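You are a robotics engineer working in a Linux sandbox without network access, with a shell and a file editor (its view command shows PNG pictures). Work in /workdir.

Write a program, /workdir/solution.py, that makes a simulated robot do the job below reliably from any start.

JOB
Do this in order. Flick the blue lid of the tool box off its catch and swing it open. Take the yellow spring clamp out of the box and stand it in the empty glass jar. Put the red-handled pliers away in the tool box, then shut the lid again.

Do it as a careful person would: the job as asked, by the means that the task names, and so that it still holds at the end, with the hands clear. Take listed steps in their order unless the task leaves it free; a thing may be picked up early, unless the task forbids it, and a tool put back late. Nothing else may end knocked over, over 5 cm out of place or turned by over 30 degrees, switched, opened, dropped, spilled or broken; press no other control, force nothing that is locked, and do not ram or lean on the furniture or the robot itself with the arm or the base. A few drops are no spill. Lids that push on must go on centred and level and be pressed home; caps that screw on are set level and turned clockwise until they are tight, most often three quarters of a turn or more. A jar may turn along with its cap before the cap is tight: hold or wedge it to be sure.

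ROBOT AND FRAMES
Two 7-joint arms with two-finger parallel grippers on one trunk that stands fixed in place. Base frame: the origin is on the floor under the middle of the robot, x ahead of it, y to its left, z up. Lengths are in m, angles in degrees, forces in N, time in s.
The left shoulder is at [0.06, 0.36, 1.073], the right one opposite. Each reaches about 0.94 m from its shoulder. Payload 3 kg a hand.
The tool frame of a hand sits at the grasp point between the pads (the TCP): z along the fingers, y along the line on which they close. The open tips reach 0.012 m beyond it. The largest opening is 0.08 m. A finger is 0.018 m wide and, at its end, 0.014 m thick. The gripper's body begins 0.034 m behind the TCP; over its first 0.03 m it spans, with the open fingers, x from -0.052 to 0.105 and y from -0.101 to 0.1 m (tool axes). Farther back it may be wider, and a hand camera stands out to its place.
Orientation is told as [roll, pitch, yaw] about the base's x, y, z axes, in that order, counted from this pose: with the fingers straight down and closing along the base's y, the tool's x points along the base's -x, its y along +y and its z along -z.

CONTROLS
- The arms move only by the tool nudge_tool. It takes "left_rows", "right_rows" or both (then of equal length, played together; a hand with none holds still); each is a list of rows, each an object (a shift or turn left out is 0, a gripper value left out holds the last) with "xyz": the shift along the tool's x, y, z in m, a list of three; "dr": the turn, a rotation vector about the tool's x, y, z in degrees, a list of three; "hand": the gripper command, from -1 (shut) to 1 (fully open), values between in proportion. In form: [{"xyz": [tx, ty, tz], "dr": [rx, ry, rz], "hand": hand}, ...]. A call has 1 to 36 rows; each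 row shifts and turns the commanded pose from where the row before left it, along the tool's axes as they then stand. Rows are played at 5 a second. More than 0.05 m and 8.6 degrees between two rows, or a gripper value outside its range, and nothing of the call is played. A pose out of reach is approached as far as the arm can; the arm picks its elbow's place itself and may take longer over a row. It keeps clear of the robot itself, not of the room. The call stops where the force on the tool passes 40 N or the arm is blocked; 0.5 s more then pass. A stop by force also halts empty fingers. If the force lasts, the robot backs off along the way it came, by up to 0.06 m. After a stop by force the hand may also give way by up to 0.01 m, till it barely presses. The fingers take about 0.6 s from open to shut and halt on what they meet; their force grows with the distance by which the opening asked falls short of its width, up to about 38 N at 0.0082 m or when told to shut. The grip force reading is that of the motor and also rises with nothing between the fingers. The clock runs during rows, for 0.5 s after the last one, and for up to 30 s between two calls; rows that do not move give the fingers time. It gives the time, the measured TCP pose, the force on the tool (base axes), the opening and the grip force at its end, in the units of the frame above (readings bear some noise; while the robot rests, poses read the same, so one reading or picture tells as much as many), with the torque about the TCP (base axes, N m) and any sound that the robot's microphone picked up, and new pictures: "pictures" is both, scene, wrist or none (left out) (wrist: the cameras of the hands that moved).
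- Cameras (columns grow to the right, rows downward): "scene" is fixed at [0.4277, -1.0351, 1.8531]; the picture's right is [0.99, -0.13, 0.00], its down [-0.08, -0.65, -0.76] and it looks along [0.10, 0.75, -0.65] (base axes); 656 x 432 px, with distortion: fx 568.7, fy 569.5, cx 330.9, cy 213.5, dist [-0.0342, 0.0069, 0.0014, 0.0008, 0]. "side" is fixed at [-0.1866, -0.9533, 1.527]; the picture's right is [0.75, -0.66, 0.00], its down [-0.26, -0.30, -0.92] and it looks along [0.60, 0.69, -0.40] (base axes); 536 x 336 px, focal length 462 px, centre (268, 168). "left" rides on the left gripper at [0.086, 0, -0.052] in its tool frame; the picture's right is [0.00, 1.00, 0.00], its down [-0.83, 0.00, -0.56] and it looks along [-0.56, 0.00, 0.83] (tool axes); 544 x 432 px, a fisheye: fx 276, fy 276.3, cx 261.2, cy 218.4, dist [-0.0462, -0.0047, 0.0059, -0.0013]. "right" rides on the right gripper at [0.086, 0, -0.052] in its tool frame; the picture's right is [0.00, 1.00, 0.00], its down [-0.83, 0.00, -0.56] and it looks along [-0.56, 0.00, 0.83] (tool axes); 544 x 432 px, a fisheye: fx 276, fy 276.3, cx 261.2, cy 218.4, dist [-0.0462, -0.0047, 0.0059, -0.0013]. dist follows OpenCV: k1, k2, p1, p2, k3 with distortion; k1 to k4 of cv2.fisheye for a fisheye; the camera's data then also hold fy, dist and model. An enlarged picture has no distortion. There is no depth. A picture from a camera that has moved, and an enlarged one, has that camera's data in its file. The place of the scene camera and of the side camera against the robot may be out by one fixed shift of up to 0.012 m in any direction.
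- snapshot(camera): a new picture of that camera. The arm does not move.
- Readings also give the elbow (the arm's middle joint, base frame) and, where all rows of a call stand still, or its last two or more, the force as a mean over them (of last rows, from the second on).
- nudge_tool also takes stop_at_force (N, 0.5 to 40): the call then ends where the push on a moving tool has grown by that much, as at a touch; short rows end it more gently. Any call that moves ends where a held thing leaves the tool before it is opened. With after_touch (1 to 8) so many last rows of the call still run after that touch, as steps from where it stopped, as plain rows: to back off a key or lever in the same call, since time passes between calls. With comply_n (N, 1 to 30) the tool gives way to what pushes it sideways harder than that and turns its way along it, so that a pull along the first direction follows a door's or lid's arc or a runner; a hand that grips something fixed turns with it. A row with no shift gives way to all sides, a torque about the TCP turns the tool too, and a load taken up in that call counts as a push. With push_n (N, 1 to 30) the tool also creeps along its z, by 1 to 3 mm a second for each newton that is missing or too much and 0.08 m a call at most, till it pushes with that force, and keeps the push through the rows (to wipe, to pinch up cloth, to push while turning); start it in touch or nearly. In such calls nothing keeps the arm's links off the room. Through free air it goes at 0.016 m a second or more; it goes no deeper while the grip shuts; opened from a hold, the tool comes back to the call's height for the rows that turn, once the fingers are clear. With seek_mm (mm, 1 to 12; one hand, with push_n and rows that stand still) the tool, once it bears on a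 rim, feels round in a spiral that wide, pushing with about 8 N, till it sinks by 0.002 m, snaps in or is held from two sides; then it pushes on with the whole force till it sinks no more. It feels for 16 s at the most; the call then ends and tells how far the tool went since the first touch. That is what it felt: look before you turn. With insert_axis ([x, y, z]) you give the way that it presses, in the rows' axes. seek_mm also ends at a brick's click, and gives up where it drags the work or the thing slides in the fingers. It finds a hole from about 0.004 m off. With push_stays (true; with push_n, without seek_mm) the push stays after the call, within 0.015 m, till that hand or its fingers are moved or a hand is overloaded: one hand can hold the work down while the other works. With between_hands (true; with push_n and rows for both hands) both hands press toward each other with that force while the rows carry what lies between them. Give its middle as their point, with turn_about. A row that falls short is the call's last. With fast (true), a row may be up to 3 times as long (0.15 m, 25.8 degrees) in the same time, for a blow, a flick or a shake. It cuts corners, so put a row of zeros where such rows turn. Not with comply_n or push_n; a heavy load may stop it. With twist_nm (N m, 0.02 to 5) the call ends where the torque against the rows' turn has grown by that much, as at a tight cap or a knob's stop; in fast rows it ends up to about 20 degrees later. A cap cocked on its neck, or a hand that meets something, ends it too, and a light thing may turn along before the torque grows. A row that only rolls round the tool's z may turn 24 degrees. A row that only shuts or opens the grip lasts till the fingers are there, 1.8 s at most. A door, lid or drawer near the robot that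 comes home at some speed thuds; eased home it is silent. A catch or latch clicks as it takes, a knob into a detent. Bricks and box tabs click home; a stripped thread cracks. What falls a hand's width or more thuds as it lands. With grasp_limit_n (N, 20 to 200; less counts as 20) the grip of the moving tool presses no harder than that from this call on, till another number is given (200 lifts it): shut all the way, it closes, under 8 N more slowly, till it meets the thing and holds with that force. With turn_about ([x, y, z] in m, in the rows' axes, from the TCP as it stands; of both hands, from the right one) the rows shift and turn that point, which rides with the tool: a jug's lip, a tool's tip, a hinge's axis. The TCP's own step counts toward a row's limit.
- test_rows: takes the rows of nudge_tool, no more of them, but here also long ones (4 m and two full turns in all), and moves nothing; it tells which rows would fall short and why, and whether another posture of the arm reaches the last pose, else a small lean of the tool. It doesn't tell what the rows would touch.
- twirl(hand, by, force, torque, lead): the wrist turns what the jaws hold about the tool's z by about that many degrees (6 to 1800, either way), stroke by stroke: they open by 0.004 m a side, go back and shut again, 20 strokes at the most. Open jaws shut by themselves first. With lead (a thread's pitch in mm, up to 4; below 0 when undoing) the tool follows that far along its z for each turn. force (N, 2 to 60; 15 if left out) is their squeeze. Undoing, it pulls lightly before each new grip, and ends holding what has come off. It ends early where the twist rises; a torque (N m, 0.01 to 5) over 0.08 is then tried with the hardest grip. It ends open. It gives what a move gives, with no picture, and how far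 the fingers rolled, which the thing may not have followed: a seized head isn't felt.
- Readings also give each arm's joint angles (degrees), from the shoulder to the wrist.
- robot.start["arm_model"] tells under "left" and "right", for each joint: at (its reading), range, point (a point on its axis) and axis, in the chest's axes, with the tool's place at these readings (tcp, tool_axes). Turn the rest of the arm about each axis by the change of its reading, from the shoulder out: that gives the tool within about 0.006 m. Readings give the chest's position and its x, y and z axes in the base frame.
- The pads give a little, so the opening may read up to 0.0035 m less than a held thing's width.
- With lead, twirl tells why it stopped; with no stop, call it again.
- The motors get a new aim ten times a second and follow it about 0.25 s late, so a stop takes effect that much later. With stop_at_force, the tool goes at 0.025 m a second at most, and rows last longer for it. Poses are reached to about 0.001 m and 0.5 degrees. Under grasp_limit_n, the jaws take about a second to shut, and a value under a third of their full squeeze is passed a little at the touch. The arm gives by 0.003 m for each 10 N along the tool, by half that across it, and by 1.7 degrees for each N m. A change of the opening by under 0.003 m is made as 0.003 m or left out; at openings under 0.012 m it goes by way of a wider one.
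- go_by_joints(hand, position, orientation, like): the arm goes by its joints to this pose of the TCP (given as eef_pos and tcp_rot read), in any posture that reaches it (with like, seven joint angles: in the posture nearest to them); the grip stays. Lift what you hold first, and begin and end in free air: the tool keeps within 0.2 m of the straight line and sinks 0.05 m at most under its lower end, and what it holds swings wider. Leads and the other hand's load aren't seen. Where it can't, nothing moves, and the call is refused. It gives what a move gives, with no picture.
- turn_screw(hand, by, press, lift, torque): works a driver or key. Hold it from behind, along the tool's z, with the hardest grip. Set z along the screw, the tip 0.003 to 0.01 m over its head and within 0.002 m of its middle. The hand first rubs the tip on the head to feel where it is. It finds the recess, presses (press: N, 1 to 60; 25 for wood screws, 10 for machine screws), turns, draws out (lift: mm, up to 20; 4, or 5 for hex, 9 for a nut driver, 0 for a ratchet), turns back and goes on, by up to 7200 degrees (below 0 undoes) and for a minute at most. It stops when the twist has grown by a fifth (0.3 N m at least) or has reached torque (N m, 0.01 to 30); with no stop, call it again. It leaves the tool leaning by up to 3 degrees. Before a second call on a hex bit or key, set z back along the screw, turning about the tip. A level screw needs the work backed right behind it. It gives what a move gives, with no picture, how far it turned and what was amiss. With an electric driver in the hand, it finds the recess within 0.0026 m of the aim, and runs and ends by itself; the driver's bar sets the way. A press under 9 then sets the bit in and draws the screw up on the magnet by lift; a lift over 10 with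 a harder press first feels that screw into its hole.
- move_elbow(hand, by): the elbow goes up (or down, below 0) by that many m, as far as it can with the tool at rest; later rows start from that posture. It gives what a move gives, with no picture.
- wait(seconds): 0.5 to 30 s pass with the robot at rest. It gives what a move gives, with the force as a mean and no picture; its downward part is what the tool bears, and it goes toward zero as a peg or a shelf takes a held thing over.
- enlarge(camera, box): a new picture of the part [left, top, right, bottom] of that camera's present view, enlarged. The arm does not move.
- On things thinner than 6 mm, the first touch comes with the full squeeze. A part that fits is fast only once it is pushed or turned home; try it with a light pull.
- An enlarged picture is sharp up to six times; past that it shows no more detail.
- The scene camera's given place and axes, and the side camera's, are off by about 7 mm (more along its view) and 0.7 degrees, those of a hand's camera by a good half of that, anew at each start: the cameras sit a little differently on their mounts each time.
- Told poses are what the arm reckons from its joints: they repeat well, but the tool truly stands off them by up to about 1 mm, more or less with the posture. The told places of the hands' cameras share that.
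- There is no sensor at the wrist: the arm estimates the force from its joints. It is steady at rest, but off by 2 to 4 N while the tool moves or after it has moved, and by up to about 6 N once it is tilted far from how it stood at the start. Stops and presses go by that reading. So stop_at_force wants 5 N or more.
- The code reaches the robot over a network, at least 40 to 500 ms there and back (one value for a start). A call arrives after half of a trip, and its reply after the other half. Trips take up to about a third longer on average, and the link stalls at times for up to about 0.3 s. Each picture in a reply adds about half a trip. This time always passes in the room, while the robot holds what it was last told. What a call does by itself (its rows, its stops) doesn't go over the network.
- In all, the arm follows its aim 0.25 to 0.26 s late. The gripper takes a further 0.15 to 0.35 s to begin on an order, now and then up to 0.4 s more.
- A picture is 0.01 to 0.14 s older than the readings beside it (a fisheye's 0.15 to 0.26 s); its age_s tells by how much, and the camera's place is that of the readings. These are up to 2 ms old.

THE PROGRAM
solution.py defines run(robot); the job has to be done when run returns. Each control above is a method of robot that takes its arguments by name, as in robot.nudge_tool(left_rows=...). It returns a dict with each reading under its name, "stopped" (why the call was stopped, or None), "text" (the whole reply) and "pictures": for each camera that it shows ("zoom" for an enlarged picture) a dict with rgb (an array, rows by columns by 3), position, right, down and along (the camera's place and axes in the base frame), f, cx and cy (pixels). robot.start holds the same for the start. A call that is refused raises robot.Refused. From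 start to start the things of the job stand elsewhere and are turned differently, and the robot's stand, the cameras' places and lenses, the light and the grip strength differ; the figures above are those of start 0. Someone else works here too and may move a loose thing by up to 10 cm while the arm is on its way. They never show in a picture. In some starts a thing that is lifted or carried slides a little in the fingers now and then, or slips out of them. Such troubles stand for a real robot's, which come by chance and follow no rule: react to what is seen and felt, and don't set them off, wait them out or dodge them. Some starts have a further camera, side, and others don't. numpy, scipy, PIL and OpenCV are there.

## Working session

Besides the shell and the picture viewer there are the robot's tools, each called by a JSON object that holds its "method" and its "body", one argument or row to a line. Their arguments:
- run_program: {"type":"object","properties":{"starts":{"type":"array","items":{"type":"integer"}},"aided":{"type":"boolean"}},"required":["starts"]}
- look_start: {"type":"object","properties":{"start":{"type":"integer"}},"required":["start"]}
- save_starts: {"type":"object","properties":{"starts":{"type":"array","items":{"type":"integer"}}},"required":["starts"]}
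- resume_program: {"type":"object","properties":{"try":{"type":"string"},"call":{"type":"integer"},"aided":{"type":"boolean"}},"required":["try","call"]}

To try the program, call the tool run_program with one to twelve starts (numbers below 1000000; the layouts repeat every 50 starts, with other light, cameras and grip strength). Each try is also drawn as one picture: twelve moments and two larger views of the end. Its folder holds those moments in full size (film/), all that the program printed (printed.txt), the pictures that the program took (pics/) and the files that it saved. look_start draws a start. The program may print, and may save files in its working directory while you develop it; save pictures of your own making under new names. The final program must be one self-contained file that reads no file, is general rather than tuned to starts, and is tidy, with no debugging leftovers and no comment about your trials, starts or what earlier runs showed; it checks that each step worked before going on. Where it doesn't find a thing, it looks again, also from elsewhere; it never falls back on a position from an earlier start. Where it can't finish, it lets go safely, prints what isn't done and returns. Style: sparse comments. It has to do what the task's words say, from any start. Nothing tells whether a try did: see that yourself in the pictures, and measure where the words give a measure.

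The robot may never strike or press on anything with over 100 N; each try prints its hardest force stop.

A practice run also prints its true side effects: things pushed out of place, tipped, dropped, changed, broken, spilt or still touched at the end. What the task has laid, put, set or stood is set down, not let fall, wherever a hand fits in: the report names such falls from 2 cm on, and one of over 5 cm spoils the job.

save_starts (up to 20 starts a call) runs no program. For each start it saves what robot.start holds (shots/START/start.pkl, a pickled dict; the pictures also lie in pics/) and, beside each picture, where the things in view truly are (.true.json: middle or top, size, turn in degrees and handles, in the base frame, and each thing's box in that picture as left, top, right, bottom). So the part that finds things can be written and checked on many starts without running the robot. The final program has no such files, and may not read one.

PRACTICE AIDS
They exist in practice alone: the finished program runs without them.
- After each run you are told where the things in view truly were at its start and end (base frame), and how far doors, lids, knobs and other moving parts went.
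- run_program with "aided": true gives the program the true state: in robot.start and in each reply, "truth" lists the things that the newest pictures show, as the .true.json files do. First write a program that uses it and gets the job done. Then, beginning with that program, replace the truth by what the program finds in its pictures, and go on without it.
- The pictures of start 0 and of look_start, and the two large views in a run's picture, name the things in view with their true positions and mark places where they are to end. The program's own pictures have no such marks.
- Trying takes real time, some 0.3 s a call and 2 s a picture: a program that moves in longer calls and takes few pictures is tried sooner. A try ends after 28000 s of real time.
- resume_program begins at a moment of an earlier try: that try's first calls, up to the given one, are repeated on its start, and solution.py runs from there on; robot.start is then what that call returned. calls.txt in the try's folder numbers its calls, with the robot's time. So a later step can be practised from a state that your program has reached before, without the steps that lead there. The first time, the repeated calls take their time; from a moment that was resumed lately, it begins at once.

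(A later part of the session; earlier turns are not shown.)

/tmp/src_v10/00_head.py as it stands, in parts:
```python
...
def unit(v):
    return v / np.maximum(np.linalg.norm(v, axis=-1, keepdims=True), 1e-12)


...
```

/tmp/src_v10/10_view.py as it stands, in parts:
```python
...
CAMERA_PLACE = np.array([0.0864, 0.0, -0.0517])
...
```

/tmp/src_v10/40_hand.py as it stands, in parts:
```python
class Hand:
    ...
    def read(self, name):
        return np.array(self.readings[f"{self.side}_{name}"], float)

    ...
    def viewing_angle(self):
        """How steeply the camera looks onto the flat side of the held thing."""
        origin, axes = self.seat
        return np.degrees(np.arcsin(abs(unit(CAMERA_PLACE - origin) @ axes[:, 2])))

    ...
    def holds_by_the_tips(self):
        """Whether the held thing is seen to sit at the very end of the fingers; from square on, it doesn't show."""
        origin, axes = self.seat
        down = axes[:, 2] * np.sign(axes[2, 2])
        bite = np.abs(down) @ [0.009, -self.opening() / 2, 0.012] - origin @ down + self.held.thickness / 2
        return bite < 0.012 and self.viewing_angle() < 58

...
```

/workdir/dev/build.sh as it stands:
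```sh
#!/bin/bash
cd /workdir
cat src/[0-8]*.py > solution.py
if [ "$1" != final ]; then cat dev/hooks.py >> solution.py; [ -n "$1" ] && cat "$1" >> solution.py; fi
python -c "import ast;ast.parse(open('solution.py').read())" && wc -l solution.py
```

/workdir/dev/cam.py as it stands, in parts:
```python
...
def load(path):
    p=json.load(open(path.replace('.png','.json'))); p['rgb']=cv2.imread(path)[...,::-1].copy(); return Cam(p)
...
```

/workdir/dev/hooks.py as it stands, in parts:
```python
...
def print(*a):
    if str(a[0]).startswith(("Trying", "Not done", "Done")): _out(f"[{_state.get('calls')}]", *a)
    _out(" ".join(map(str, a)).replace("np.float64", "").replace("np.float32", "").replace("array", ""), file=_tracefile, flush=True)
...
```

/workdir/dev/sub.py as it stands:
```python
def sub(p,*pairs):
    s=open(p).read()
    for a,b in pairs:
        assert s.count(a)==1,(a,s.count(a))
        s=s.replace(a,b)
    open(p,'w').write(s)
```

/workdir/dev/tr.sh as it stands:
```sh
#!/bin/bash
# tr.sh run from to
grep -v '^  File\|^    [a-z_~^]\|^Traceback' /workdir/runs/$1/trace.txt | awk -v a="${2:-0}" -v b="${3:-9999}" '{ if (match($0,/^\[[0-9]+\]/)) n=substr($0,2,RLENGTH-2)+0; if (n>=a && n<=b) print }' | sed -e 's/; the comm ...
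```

```bash
cd /workdir; W=190 dev/tr.sh 063_start6026 60 140 | grep -v "^ travel\|go_by"; echo; W=190 dev/tr.sh 063_start6043 4 14
```

```text
[60] nudge right t=107.5 [0.4952, -0.3886, 0.9689] [-0.8, -55.5, 59.5] F [0.6, -3.2, 0.4] op 0.0797 0.1 q [41, -17, -59, 153, 67, 44, -132]
[61] look right clamp: [0.544, -0.348, 0.905] yaw=-76.0 tilt=85 foot=[0.826, 0.983]; jar: [0.527, -0.337, 0.876] yaw=-17.0 tilt=0 foot=[0.82, 0.932]
 > standing_match 16 [] 0.68191
[62] nudge right t=110.0 [0.4951, -0.389, 1.0878] [-0.7, -55.2, 59.3] F [0.4, -2.7, 0.0] op 0.0797 0.1 q [25, -32, -42, 151, 46, 46, -105]
== stow_pliers
== locate
[63] nudge right t=114.0 [0.3402, -0.4013, 1.2001] [0.1, 0.0, 44.7] F [0.5, -0.9, -1.0] op 0.0797 0.1 q [-6, -50, -1, 142, -1, 88, -52]
[64] nudge left t=116.5 [0.5683, 0.4288, 1.1204] [0.2, 0.0, 0.2] F [0.0, -0.7, -0.3] op 0.0799 0.1 q [3, -8, -10, 120, -2, 68, -6]
[65] look left 
 > find_lying 17 ['pliers'] (([ 0.5788, 0.5849, 145.5 ]), (0.93278754))
== hover
[66] nudge left t=120.0 [0.6575, 0.5314, 0.9375] [-0.4, 42.8, -34.5] F [-1.5, 0.7, -1.2] op 0.0799 0.0 q [1, 42, -11, 78, -21, 93, -39]
[67] look left 
 > find_lying 18 ['pliers'] (([ 0.5743, 0.5859, 145.875 ]), (0.9919307))
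[68] nudge left t=121.8 [0.5744, 0.586, 0.8858] [0.3, 27.8, -33.9] F [-0.8, 1.9, -0.6] op 0.0799 0.1 q [-7, 26, -12, 111, -19, 62, -40]
[69] look left 
 > find_lying 19 ['pliers'] (([ 0.5729, 0.5869, 145.5 ]), (0.96709526))
[70] nudge left t=123.0 [0.573, 0.5864, 0.864] [0.3, 27.9, -34.4] F [-0.4, 1.2, -0.7] op 0.0799 0.0 q [-7, 28, -12, 111, -19, 60, -40]
[71] nudge left t=125.3 [0.5733, 0.5868, 0.8355] [0.3, 27.8, -34.4] F [-0.4, 0.2, 0.1] op 0.0799 0.0 q [-7, 32, -11, 111, -19, 57, -39]
[72] nudge left t=127.4 [0.5733, 0.5869, 0.8354] [0.2, 27.9, -34.4] F [-0.1, -0.1, 0.1] op 0.0477 43.1 q [-7, 32, -11, 111, -19, 57, -39]
[73] nudge left t=130.4 [0.6511, 0.5331, 0.938] [-0.1, 43.1, -34.3] F [-0.9, 0.8, -3.0] op 0.0477 42.6 q [1, 41, -11, 80, -21, 92, -38]
[74] look left pliers: [0.658, 0.537, 0.929] yaw=146.0 tilt=16 foot=[0.897, 0.961]
 > find_held 20 ['pliers'] (([ 0.0007, -0. , 0.0074]), ([-12.5 , -0.5625, 0. ]), (0.7066800817277696))
 > fit_held 20 ['pliers'] (([-0.0077, 0.0009, 0.0091]), ([-24.0972, -0.0324, -2.0723]), (0.6395348837209303))
 bite 10.3
== lay_down
[75] nudge left t=138.8 [0.5737, 0.587, 0.8351] [0.1, 27.9, -34.5] F [-2.3, -1.5, 1.7] op 0.0477 43.1 q [-8, 32, -11, 111, -19, 57, -39] stopped in row 36 (left hand): the force on the tool 
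[76] nudge left t=140.6 [0.5734, 0.587, 0.8352] [0.2, 27.8, -34.5] F [-0.9, -0.3, 1.0] op 0.0637 0.0 q [-8, 32, -11, 111, -19, 57, -39]
[77] nudge left t=143.6 [0.6513, 0.5331, 0.9377] [-0.3, 43.0, -34.6] F [-0.9, 1.6, -1.3] op 0.0637 0.1 q [0, 41, -10, 80, -21, 92, -39]
Trying to put the pliers in the box: the pliers slid toward the fingertips.
== stow_pliers
== locate
[82] look left pliers: [0.581, 0.59, 0.828] yaw=146.0 tilt=1 foot=[0.818, 0.837]
 > find_lying 21 ['pliers'] (([ 0.5737, 0.5847, 144.375 ]), (0.79196286))
== hover
[87] nudge left t=161.5 [0.6387, 0.5373, 0.9496] [-0.1, 34.8, -35.8] F [-2.2, 1.1, 0.2] op 0.0797 0.1 q [2, 33, -15, 91, -17, 82, -41]
[88] look left 
 > find_lying 22 ['pliers'] (([ 0.5744, 0.5875, 145.5 ]), (0.98963505))
[89] nudge left t=163.2 [0.5739, 0.5868, 0.8852] [0.0, 20.2, -34.6] F [-0.4, 0.1, 1.1] op 0.0797 0.0 q [-5, 24, -15, 115, -13, 54, -46]
[90] look left 
 > find_lying 23 ['pliers'] (([ 0.5747, 0.5866, 145.125 ]), (0.9691741))
[91] nudge left t=164.4 [0.5745, 0.5865, 0.8638] [0.1, 20.0, -34.9] F [-1.4, 2.1, 0.4] op 0.0797 0.0 q [-6, 26, -15, 115, -12, 52, -46]
[92] nudge left t=166.8 [0.5745, 0.5863, 0.8354] [0.0, 20.1, -34.9] F [-1.0, -0.5, 0.0] op 0.0797 0.1 q [-6, 29, -14, 115, -12, 49, -45]
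[93] nudge left t=168.7 [0.5745, 0.5863, 0.8354] [0.0, 20.1, -34.9] F [-1.1, -0.6, -0.1] op 0.0479 43.2 q [-6, 29, -14, 115, -12, 49, -45]
[94] nudge left t=171.6 [0.6407, 0.5406, 0.9494] [0.1, 35.1, -34.6] F [-1.4, 0.7, -2.4] op 0.0479 42.6 q [2, 33, -14, 90, -17, 83, -41]
[95] look left pliers: [0.646, 0.546, 0.941] yaw=146.0 tilt=16 foot=[0.91, 0.973]
 > find_held 24 ['pliers'] (([ 0.0044, -0.0001, 0.0073]), ([-9.25 , -0.5625, 0. ]), (0.80926194513109))
 > fit_held 24 ['pliers'] (([-0.0037, 0.001 , 0.0091]), ([-13.458 , -0.0314, -1.6997]), (0.6020408163265306))
 bite 11.3
== lay_down
[96] nudge left t=179.6 [0.5745, 0.5873, 0.8353] [0.1, 20.0, -35.0] F [-1.0, 0.3, 3.7] op 0.0479 42.7 q [-7, 29, -14, 115, -13, 49, -45]
[97] nudge left t=182.0 [0.5745, 0.5872, 0.8353] [0.0, 20.1, -35.1] F [-1.1, 0.9, -0.1] op 0.0637 0.1 q [-7, 29, -14, 115, -13, 49, -45]
[98] nudge left t=184.9 [0.6402, 0.5408, 0.9504] [0.0, 35.1, -34.8] F [-1.3, 1.0, -1.2] op 0.0637 0.1 q [1, 33, -13, 90, -18, 83, -41]
Trying to put the pliers in the box: the pliers slid toward the fingertips.
== stow_pliers
== locate
[103] look left pliers: [0.581, 0.591, 0.828] yaw=146.0 tilt=1 foot=[0.818, 0.837]
 > find_lying 25 ['pliers'] (([ 0.5727, 0.5861, 144. ]), (0.79965967))
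== hover
[107] nudge left t=201.8 [0.6377, 0.5386, 0.9494] [0.3, 35.0, -35.7] F [-1.5, 0.1, -1.0] op 0.0797 0.1 q [5, 33, -18, 92, -16, 81, -42]
[108] look left 
 > find_lying 26 ['pliers'] (([ 0.5751, 0.588 , 145.5 ]), (0.989341))
[109] nudge left t=203.5 [0.5748, 0.5878, 0.8854] [0.0, 20.0, -34.4] F [-1.1, 0.7, 0.6] op 0.0797 0.0 q [-2, 24, -18, 115, -11, 54, -47]
[110] look left 
 > find_lying 27 ['pliers'] (([ 0.5752, 0.5873, 145.125 ]), (0.96874547))
[111] nudge left t=204.7 [0.5747, 0.5879, 0.8631] [0.0, 20.1, -34.8] F [0.5, 0.0, -0.5] op 0.0797 0.1 q [-3, 27, -18, 115, -10, 52, -47]
[112] nudge left t=207.1 [0.5748, 0.5878, 0.8346] [0.0, 20.1, -34.8] F [-1.3, 0.3, 0.0] op 0.0797 0.0 q [-3, 30, -17, 115, -10, 49, -47]
[113] nudge left t=209.2 [0.5749, 0.5878, 0.8346] [0.0, 20.1, -34.8] F [-0.7, 0.4, -0.1] op 0.0479 42.7 q [-3, 30, -18, 115, -10, 49, -47]
[114] nudge left t=212.0 [0.6413, 0.5415, 0.9494] [-0.3, 34.9, -34.9] F [-0.6, 0.4, -2.2] op 0.0479 42.6 q [4, 34, -17, 90, -15, 83, -42]
[115] look left pliers: [0.647, 0.547, 0.942] yaw=145.0 tilt=16 foot=[0.91, 0.973]
 > find_held 28 ['pliers'] (([ 0.0037, -0. , 0.0069]), ([-9.25 , -0.1875, 0. ]), (0.7987177958064609))
 > fit_held 28 ['pliers'] (([-0.0021, 0.0006, 0.0103]), ([-18.6265, 0.1079, -1.5372]), (0.5591397849462365))
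 bite 11.1
== lay_down
[116] nudge left t=220.3 [0.5745, 0.588, 0.8345] [-0.1, 20.1, -34.9] F [-0.7, -0.5, 0.4] op 0.0479 43.0 q [-4, 30, -17, 115, -11, 49, -46] stopped in row 35 (left hand): the force on the too
[117] nudge left t=222.1 [0.5746, 0.588, 0.8346] [0.0, 20.1, -34.8] F [-0.2, -0.4, 0.8] op 0.0641 0.0 q [-4, 30, -17, 115, -11, 49, -46]
[118] nudge left t=224.9 [0.6402, 0.541, 0.9502] [0.1, 34.8, -34.7] F [-1.2, 1.1, 0.7] op 0.0641 0.0 q [4, 33, -16, 90, -16, 82, -42]
Trying to put the pliers in the box: the pliers slid toward the fingertips.
== stow_pliers
== locate
[123] look left pliers: [0.582, 0.592, 0.828] yaw=145.0 tilt=1 foot=[0.818, 0.837]
 > find_lying 29 ['pliers'] (([ 0.5731, 0.5868, 144.375 ]), (0.79876435))
== hover
[128] nudge left t=243.0 [0.6382, 0.5398, 0.9497] [0.1, 35.2, -35.4] F [-1.0, 1.5, 0.7] op 0.0799 0.1 q [8, 34, -22, 91, -14, 82, -43]
[129] look left 
 > find_lying 30 ['pliers'] (([ 0.5747, 0.5888, 145.5 ]), (0.99145484))
[130] nudge left t=244.7 [0.5748, 0.5882, 0.8846] [-0.1, 20.0, -34.4] F [0.0, 0.5, 0.1] op 0.0799 0.1 q [0, 25, -21, 115, -9, 54, -48]
[131] look left 
 > find_lying 31 ['pliers'] (([ 0.5751, 0.5889, 145.125 ]), (0.97310066))
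[132] nudge left t=245.8 [0.5748, 0.5891, 0.8632] [-0.1, 20.0, -34.8] F [-0.6, 0.6, -1.0] op 0.0799 0.0 q [0, 27, -21, 115, -9, 52, -48]
[133] nudge left t=248.2 [0.5751, 0.5888, 0.8347] [0.0, 19.9, -34.8] F [-1.4, 1.3, 0.6] op 0.0799 0.2 q [-1, 30, -20, 115, -8, 48, -48]
[134] nudge left t=250.3 [0.5751, 0.5888, 0.8347] [0.0, 20.0, -34.8] F [-0.8, 1.0, -0.3] op 0.0479 42.4 q [-1, 30, -20, 115, -8, 48, -48]
[135] nudge left t=253.1 [0.6408, 0.5432, 0.9492] [0.2, 35.1, -34.5] F [-1.7, 0.5, -2.6] op 0.0479 42.9 q [6, 34, -20, 90, -14, 82, -43]
[136] look left pliers: [0.646, 0.548, 0.942] yaw=145.0 tilt=16 foot=[0.91, 0.973]
 > find_held 32 ['pliers'] (([0.0032, 0. , 0.0069]), ([-9.5, 0. , 0. ]), (0.7799409341812134))
 > fit_held 32 ['pliers'] (([-0.0031, 0.0008, 0.0072]), ([-13.06 , 0.5133, -2.2969]), (0.5684210526315789))
 bite 13.0
== aim_at_box
[140] look left pliers: [0.617, 0.052, 1.056] yaw=-179.0 tilt=19 foot=[1.02, 1.091]
 > fit_box 33 [] (([0.6193, 0.0489, 0.0002]), (104.95169449562468), (0.8157894736842105))

[4] nudge left t=6.3 [0.3405, 0.2995, 1.3304] [-0.2, 0.1, 44.9] F [-1.3, -1.7, -1.2] op 0.0799 0.1 q [30, -44, -9, 118, -7, 105, 66]
 travel left [ 31. -44. -10. 118. -7. 105. 67.] True
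[5] nudge right t=9.9 [0.206, -0.6671, 1.1209] [0.0, 0.0, -46.1] F [1.2, 0.8, -0.8] op 0.0799 0.1 q [-24, -48, -32, 147, -24, 78, 4]
 travel right [-24. -48. -33. 147. -24. 78. 4.] True
[6] look right 
 > find_jar 4 [] (([ 0.1246, -0.8072]), (0.05708562760126023))
== open_lid
 travel right [ -52. 50. 91. 169. -110. 137. -22.] False
[7] go_by right t=18.2 [0.3228, -0.604, 1.1344] [-1.3, -9.4, -6.7] F [0.6, 0.6, 0.2] op 0.0799 0.1 q [14, -62, -44, 146, -39, 79, -1]
[8] go_by right t=20.4 [0.4363, -0.4724, 1.1053] [-1.5, -16.7, 32.7] F [0.3, 0.2, -0.4] op 0.0799 0.0 q [56, -80, -57, 146, -56, 82, -5]
[9] go_by right t=22.4 [0.4719, -0.2409, 1.0435] [-1.5, -22.5, 73.4] F [-0.2, 1.0, 0.3] op 0.0799 0.1 q [90, -82, -70, 147, -65, 72, -15]
[10] go_by right t=24.2 [0.3962, -0.2626, 0.9144] [-9.4, 35.8, 101.3] F [1.8, 2.9, -0.8] op 0.0799 0.0 q [110, -65, -78, 158, -88, 104, -17]
Trying to open the lid: it found no way there; nothing moved.
== open_lid
[11] nudge right t=30.6 [0.3881, -0.3102, 0.9656] [-2.0, 89.6, 132.3] F [-0.3, 2.2, 0.0] op 0.0799 0.0 q [86, -6, -39, 168, -88, 94, -17]
 travel right [ 128. -42. -87. 169. -104. 129. -20.] True
[12] nudge right t=32.6 [0.388, -0.3103, 0.9657] [-5.6, 89.6, 128.6] F [0.4, 2.6, -0.4] op 0.0 34.6 q [86, -6, -39, 168, -88, 94, -17]
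[13] look right box: [0.516, -0.445, 0.881] yaw=-135.0 tilt=0 foot=[0.82, 0.943]
 > fit_box 5 [] (([ 0.5164, -0.445 , -44.929 ]), (0.006169016215632193), (1.0))
== flick
[14] nudge right t=35.1 [0.4199, -0.3499, 0.885] [56.2, 89.9, -168.7] F [2.0, 3.0, 1.3] op 0.0 34.2 q [82, 22, -42, 162, -93, 75, -1]
```

```bash
cd /workdir; cat dev/grips.py; grep -n "PLIERS = " -A14 src/*.py | head -60
```

```text
import re,glob,sys
num=lambda s:[float(x) for x in re.findall(r'-?\d+\.?\d*(?:e-?\d+)?',s)]
for f in sorted(sum([glob.glob(f'/workdir/runs/{p}*/trace.txt') for p in sys.argv[1:]],[])):
    L=open(f).read().split('\n')
    try: i0=L.index('== stow_pliers')
    except ValueError: continue
    pushed=False
    for i in range(i0,len(L)):
        l=L[i]
        if l in('== push_aside','== draw_aside'): pushed=True
        if 'nudge' in l and ' op ' in l:
            op=num(l.split(' op ')[1])[:2]; P=num(l.split('t=')[1])
            prev=next((x for x in L[i-1::-1] if ' op ' in x),'')
            if 0.04<op[0]<0.056 and num(prev.split(' op ')[1])[0]>0.07 and P[3]<0.86:
                nx=next(x for x in L[i+1:] if ' op ' in x); o2=num(nx.split(' op ')[1])[:2]
                fh=[x for x in L[i+1:i+8] if '_held' in x][:2]
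                s=' '.join(str([round(v,4) for v in num(x.split("']",1)[1])][:5]) for x in fh)
                print(f.split('/')[-2],'P' if pushed else '-',l.split()[0],l.split()[2][0],'z',P[3],'rot',P[4:7],'F',P[7:10],'op',op,'->',o2,'SLIP' if 'left the tool' in nx else '',s)
src/20_find.py:157:PLIERS = Tool(
src/20_find.py-158-    "pliers", red, RED, coloured=stripe(HANDLE, 12),
src/20_find.py-159-    plain=np.vstack([stripe(HANDLE, 12, (-0.0115, 0.0115)), [[-0.093, 0.02, 0.008], [0.017, 0.012, 0.005]] * 3]),
src/20_find.py-160-    coloured_edges=[outline([(-0.082, 0.0258), (-0.05, 0.0266), (-0.022, 0.0256)], 0.002, 6),
src/20_find.py-161-                    outline([(0.005, 0.006), (-0.005, 0.0072), (-0.025, 0.0115), (-0.05, 0.0134),
src/20_find.py-162-                             (-0.082, 0.0132)], 0.002, 4),
src/20_find.py-163-                    outline([(-0.0875, 0.016), (-0.0875, 0.023)], 0.007, 6)],
src/20_find.py-164-    grey_edges=[outline([(0.036, 0.0118), (0.066, 0.012), (0.083, 0.0062)], 0.002, 6),
src/20_find.py-165-                outline([(0.0835, 0.005), (0.0835, 0.001)], 0.002, 4),
src/20_find.py-166-                outline([(0.06, 0.0004), (0.083, 0.0005)], 0.003, 6),
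src/20_find.py-167-                outline([(0.016, 0.0052), (0.026, 0.003)], 0, 3)],
src/20_find.py-168-    pivot=0.043, splays=(0, 2, 4, 6, 8, 10, 12, 14, 16), squeezed=0.6, thickness=0.016,
src/20_find.py-169-    closing=(0.0,), widths=(0.039, 0.0487, 0.053),
src/20_find.py-170-    pushes=[(-0.045, 0, 90, 0), (-0.045, 0, -90, 0), (-0.045, 0, 0, 1), (0.01, 0.04, -90, 1), (0.01, -0.04, 90, 1),
src/20_find.py-171-            (0.05, 0.032, -90, 2), (0.05, -0.032, 90, 2), (0.043, 0, None, 6), (0.07, 0, None, 7)],
```

```bash
cd /workdir; cat > /tmp/bite.py <<'E'
exec(open('/workdir/dev/env.py').read())
rows=[]
for f in sorted(glob.glob('/workdir/runs/*/log.pkl')):
    if int(f.split('/')[-2][:3])<30: continue
    try: L=pickle.load(open(f,'rb'))
    except Exception: continue
    V={e[1]:e[2] for e in L if e[0]=='view'}
    for e in L:
        if e[0]=='fit_held' and e[2][0]=='pliers':
            v=V[e[1]]; (o,A),m=e[3]
            if m<0.35: continue
            n=A[:,2]*np.sign(A[2,2]); bite=np.abs(n)@[0.009,-v['opening']/2,0.012]-o@n+0.008
            ang=np.degrees(np.arcsin(abs(unit(CAMERA_PLACE-o)@A[:,2])))
            t=v['truth'].get('pliers'); tz=np.nan
            if t:
                p,R=v['pose']; c=R.T@(np.array(t['centre'])-p); tz=np.abs(n)@[0.009,-v['opening']/2,0.012]-c@n+0.008
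            rows.append((f.split('/')[-2],e[1],ang,bite*1e3,tz*1e3,m))
import collections
a=np.array([r[2:] for r in rows]); print(len(a))
for lo,hi in((10,25),(25,38),(38,45),(45,52),(52,58),(58,90)):
    s=a[(a[:,0]>=lo)&(a[:,0]<hi)]; d=(s[:,1]-s[:,2]); d=d[np.isfinite(d)]
    if len(s): print(lo,hi,len(s),'bite pct',np.percentile(s[:,1],[5,25,50,95]).round(1),'err',len(d),np.percentile(d,[5,50,95]).round(1) if len(d) else '')
for r in rows:
    if r[3]<12.5 or r[4]<12.5: print(r[0],r[1],np.round(r[2:],2))
E
python /tmp/bite.py
```

```text
177
10 25 18 bite pct [13.2 14.2 15.7 18.6] err 13 [-1.1  1.2  3.3]
25 38 102 bite pct [13.3 14.5 15.7 18.2] err 59 [-1.2  2.3  4.5]
38 45 5 bite pct [15.2 15.5 16.4 16.9] err 2 [1.6 2.8 4. ]
45 52 12 bite pct [11.6 12.8 15.8 17.9] err 9 [-2.5  1.9  3. ]
52 58 16 bite pct [10.5 13.3 14.6 16.5] err 12 [-3.7  0.6  2.7]
58 90 19 bite pct [ 9.7 12.2 14.9 15.9] err 11 [-5.5 -0.1  0.8]
036_start27 20 [38.51 16.45 12.29  0.82]
037_start31 19 [47.33 12.25 13.09  0.7 ]
037_start38 21 [32.87 17.7  12.11  0.66]
038_start44 21 [17.76 10.08 13.03  0.47]
038_start49 20 [37.82 15.17 11.88  0.7 ]
043_start145 21 [35.03  9.91   nan  0.53]
043_start145 23 [32.39 12.47   nan  0.67]
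048_start226 24 [78.92 11.64   nan  0.7 ]
048_start226 28 [75.   11.2    nan  0.64]
048_start226 32 [75.64  9.73   nan  0.72]
049_start226 18 [76.99  8.96 15.11  0.46]
050_start219 31 [28.17 11.8    nan  0.69]
050_start219 33 [27.79 12.45   nan  0.61]
052_start38 29 [33.11 16.74 12.35  0.64]
063_start6018 19 [56.62 10.92 14.48  0.65]
063_start6018 23 [52.   11.82 14.6   0.64]
063_start6018 27 [65.64 10.07 14.84  0.65]
063_start6026 20 [56.93 10.3  14.15  0.64]
063_start6026 24 [47.44 11.33 13.49  0.6 ]
063_start6026 28 [53.64 11.12 14.75  0.56]
063_start6026 35 [57.09 10.62 13.5   0.71]
```

```bash
cd /workdir; python - <<'E'
import sys; sys.path.insert(0,'dev')
from sub import sub
sub('src/40_hand.py',("self.viewing_angle() < 58","self.viewing_angle() < 45"),
("""Whether the held thing is seen to sit at the very end of the fingers; from square on, it doesn't show.""","""Whether the held thing is seen to sit at the very end of the fingers; a steep view doesn't show it."""))
E
W=200 dev/tr.sh 063_start6043 14 125 | grep "travel\|go_by\|^==\|Trying" | cut -c1-170
```

```text
== flick
== raise_lid
 travel right [ 73. 25. -28. 160. -88. 105. 3.] True
== move_clamp
== take_clamp
== locate
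 travel right [ 19. -18. -27. 138. -10. 59. 42.] True
== hover
 travel right [ 20. -5. -32. 138. -4. 46. 35.] True
== aim_at_jar
 travel right [ 6. -56. -80. 116. -37. 65. -47.] True
== stand_clamp
== stow_pliers
== locate
 travel right [ -7. -41. 20. 114. 14. 105. -33.] True
 travel left [ 45. 24. -13. 88. 12. 50. -17.] True
== hover
 travel left [ 43. -37. -8. 115. -5. 102. -9.] True
 travel right [ -2. 46. 32. 82. -50. 38. -132.] True
== aim_at_box
[85] go_by right t=192.2 [0.7258, -0.1961, 1.0859] [-12.3, 12.4, 132.8] F [-0.6, 0.5, -1.8] op 0.0482 44.2 q [-20, 19, 39, 101, -23, 49, -106]
[86] go_by right t=193.9 [0.5946, -0.2795, 1.1048] [-3.5, 2.9, 85.6] F [0.1, 0.6, -2.5] op 0.0482 44.6 q [-35, -6, 43, 119, 0, 62, -77]
[87] go_by right t=195.9 [0.5284, -0.3538, 1.1312] [-2.4, 0.5, 20.5] F [1.2, 1.1, -2.6] op 0.0484 44.4 q [-72, -39, 60, 125, 32, 77, -46]
[88] go_by right t=197.8 [0.5024, -0.4363, 1.06] [0.1, 0.0, -43.4] F [1.3, 0.1, -1.5] op 0.0484 45.0 q [-95, -62, 68, 133, 55, 86, -9]
 travel right [-97. -67. 67. 133. 58. 90. -11.] True
 travel right [-101. -53. 77. 127. 44. 87. -37.] True
 travel right [-98. -52. 76. 129. 42. 84. -42.] True
== lay_down
== shut_lid
== lower_lid
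[99] go_by right t=225.4 [0.4662, -0.4386, 1.0073] [12.0, 31.8, 33.2] F [1.8, 0.6, -0.4] op 0.0643 0.1 q [-102, -26, 90, 125, 10, 86, -52]
[100] go_by right t=227.1 [0.4867, -0.4515, 1.0467] [23.4, 33.0, 74.0] F [1.3, 1.0, -0.7] op 0.0643 0.0 q [-103, -8, 100, 121, -17, 89, -68]
[101] go_by right t=229.0 [0.541, -0.4926, 1.0831] [14.8, 27.8, 110.0] F [0.1, 0.6, -1.8] op 0.0643 0.1 q [-107, 25, 110, 125, -54, 82, -82]
[102] go_by right t=230.7 [0.5918, -0.5192, 1.1819] [0.0, 43.0, 136.2] F [-0.4, 2.0, -1.2] op 0.0643 0.0 q [-112, 51, 119, 129, -86, 72, -101]
 travel right [-111. 51. 119. 129. -86. 72. -101.] True
 travel right [-97. 36. 143. 105. -22. 104. 46.] True
 travel left [ 54. 34. 17. 110. -151. 60. -26.] True
== let_go
 travel left [ 39. -37. -6. 115. -3. 102. -11.] True
```

View /workdir/runs/063_start6043/film.png

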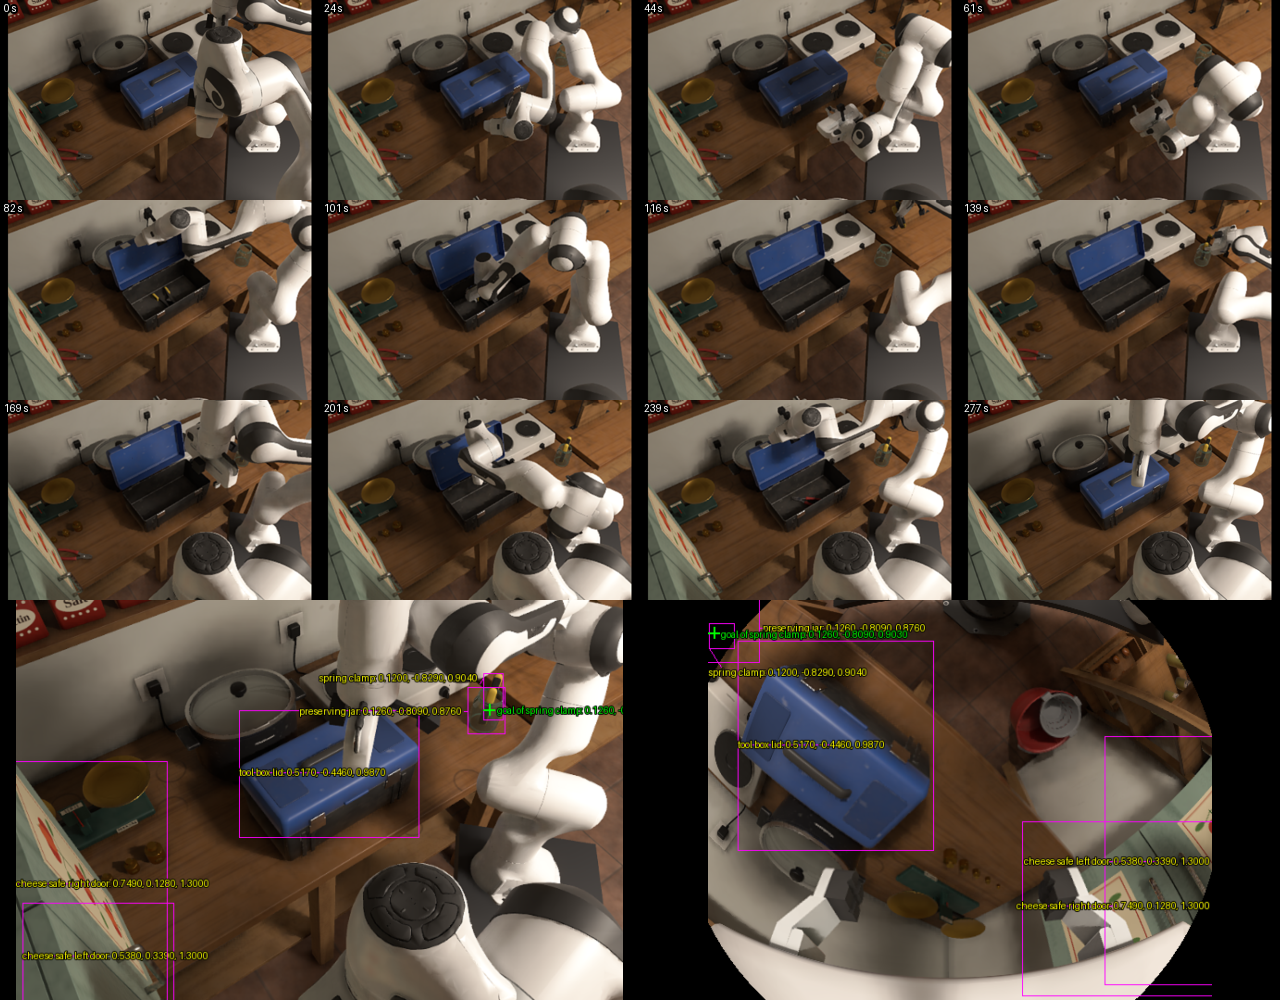

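```bash
cd /workdir; dev/build.sh final; awk 'length>120' solution.py; grep -n "pickle\|open(\|truth\|DEV\|TODO" solution.py; python -m pyflakes solution.py 2>&1 | head; rm -rf /tmp/src_v10; cp -r src /tmp/src_v10; cp solution.py /tmp/solution_v10.py; diff -r /tmp/src_v9 src
```

```text
1644 solution.py
python3.13: No module named pyflakes
diff -r /tmp/src_v9/30_arm.py src/30_arm.py
16c16
<         self.cover()
---
>         self.cover(mirrored=hand == "left")
18c18
<     def cover(self):
---
>     def cover(self, mirrored):
24c24
<         bulge = unit(np.cross(hub - wrist, finger))
---
>         bulge = unit(np.cross(hub - wrist, finger)) * (-1 if mirrored else 1)
28c28
<             (0.29, 0, 0.064), (0.22, 0.005, 0.06), (0.16, 0.05, 0.05), (0.11, 0.085, 0.036),
---
>             (0.29, 0, 0.064), (0.22, 0.005, 0.06), (0.165, 0.058, 0.052), (0.11, 0.088, 0.037),
diff -r /tmp/src_v9/40_hand.py src/40_hand.py
13a14
>         self.stops = []
41c42
<         """Whether the held thing is seen to sit at the very end of the fingers; from square on, it doesn't show."""
---
>         """Whether the held thing is seen to sit at the very end of the fingers; a steep view doesn't show it."""
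45c46
<         return bite < 0.012 and self.viewing_angle() < 58
---
>         return bite < 0.012 and self.viewing_angle() < 45
97a99
>             self.stops.append(self.joints())
98a101,104
> 
>     def stops_along(self, q):
>         """For rows of postures: how many of the postures in which the arm has met something they come near."""
>         return sum((np.abs(q - stop).max(-1) < 15).any(-1) for stop in self.stops)
diff -r /tmp/src_v9/50_plan.py src/50_plan.py
90c90
<                 + 2 * crowding(self.arm_clearance(hand, q, skip).min(1)))
---
>                 + 2 * crowding(self.arm_clearance(hand, q, skip).min(1)) + 8 * hand.stops_along(q))
134c134
<         if kept[0] and np.abs(q[0, -1] - goal).max() < 15:
---
>         if kept[0] and np.abs(q[0, -1] - goal).max() < 15 and hand.stops_along(q[0]) <= hand.stops_along(now[None]):
145c145,146
<             room, positions = self.route_clearance(hand, weights @ nodes)
---
>             routes = weights @ nodes
>             room, positions = self.route_clearance(hand, routes)
147c148,149
<             cost = length + 0.003 * np.abs(np.diff(nodes, axis=1)).max(2).sum(1) + 0.1 * crowding(room[:, 3:-3].min(1))
---
>             cost = (length + 0.003 * np.abs(np.diff(nodes, axis=1)).max(2).sum(1)
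>                     + 0.1 * crowding(room[:, 3:-3].min(1)) + hand.stops_along(routes))
```

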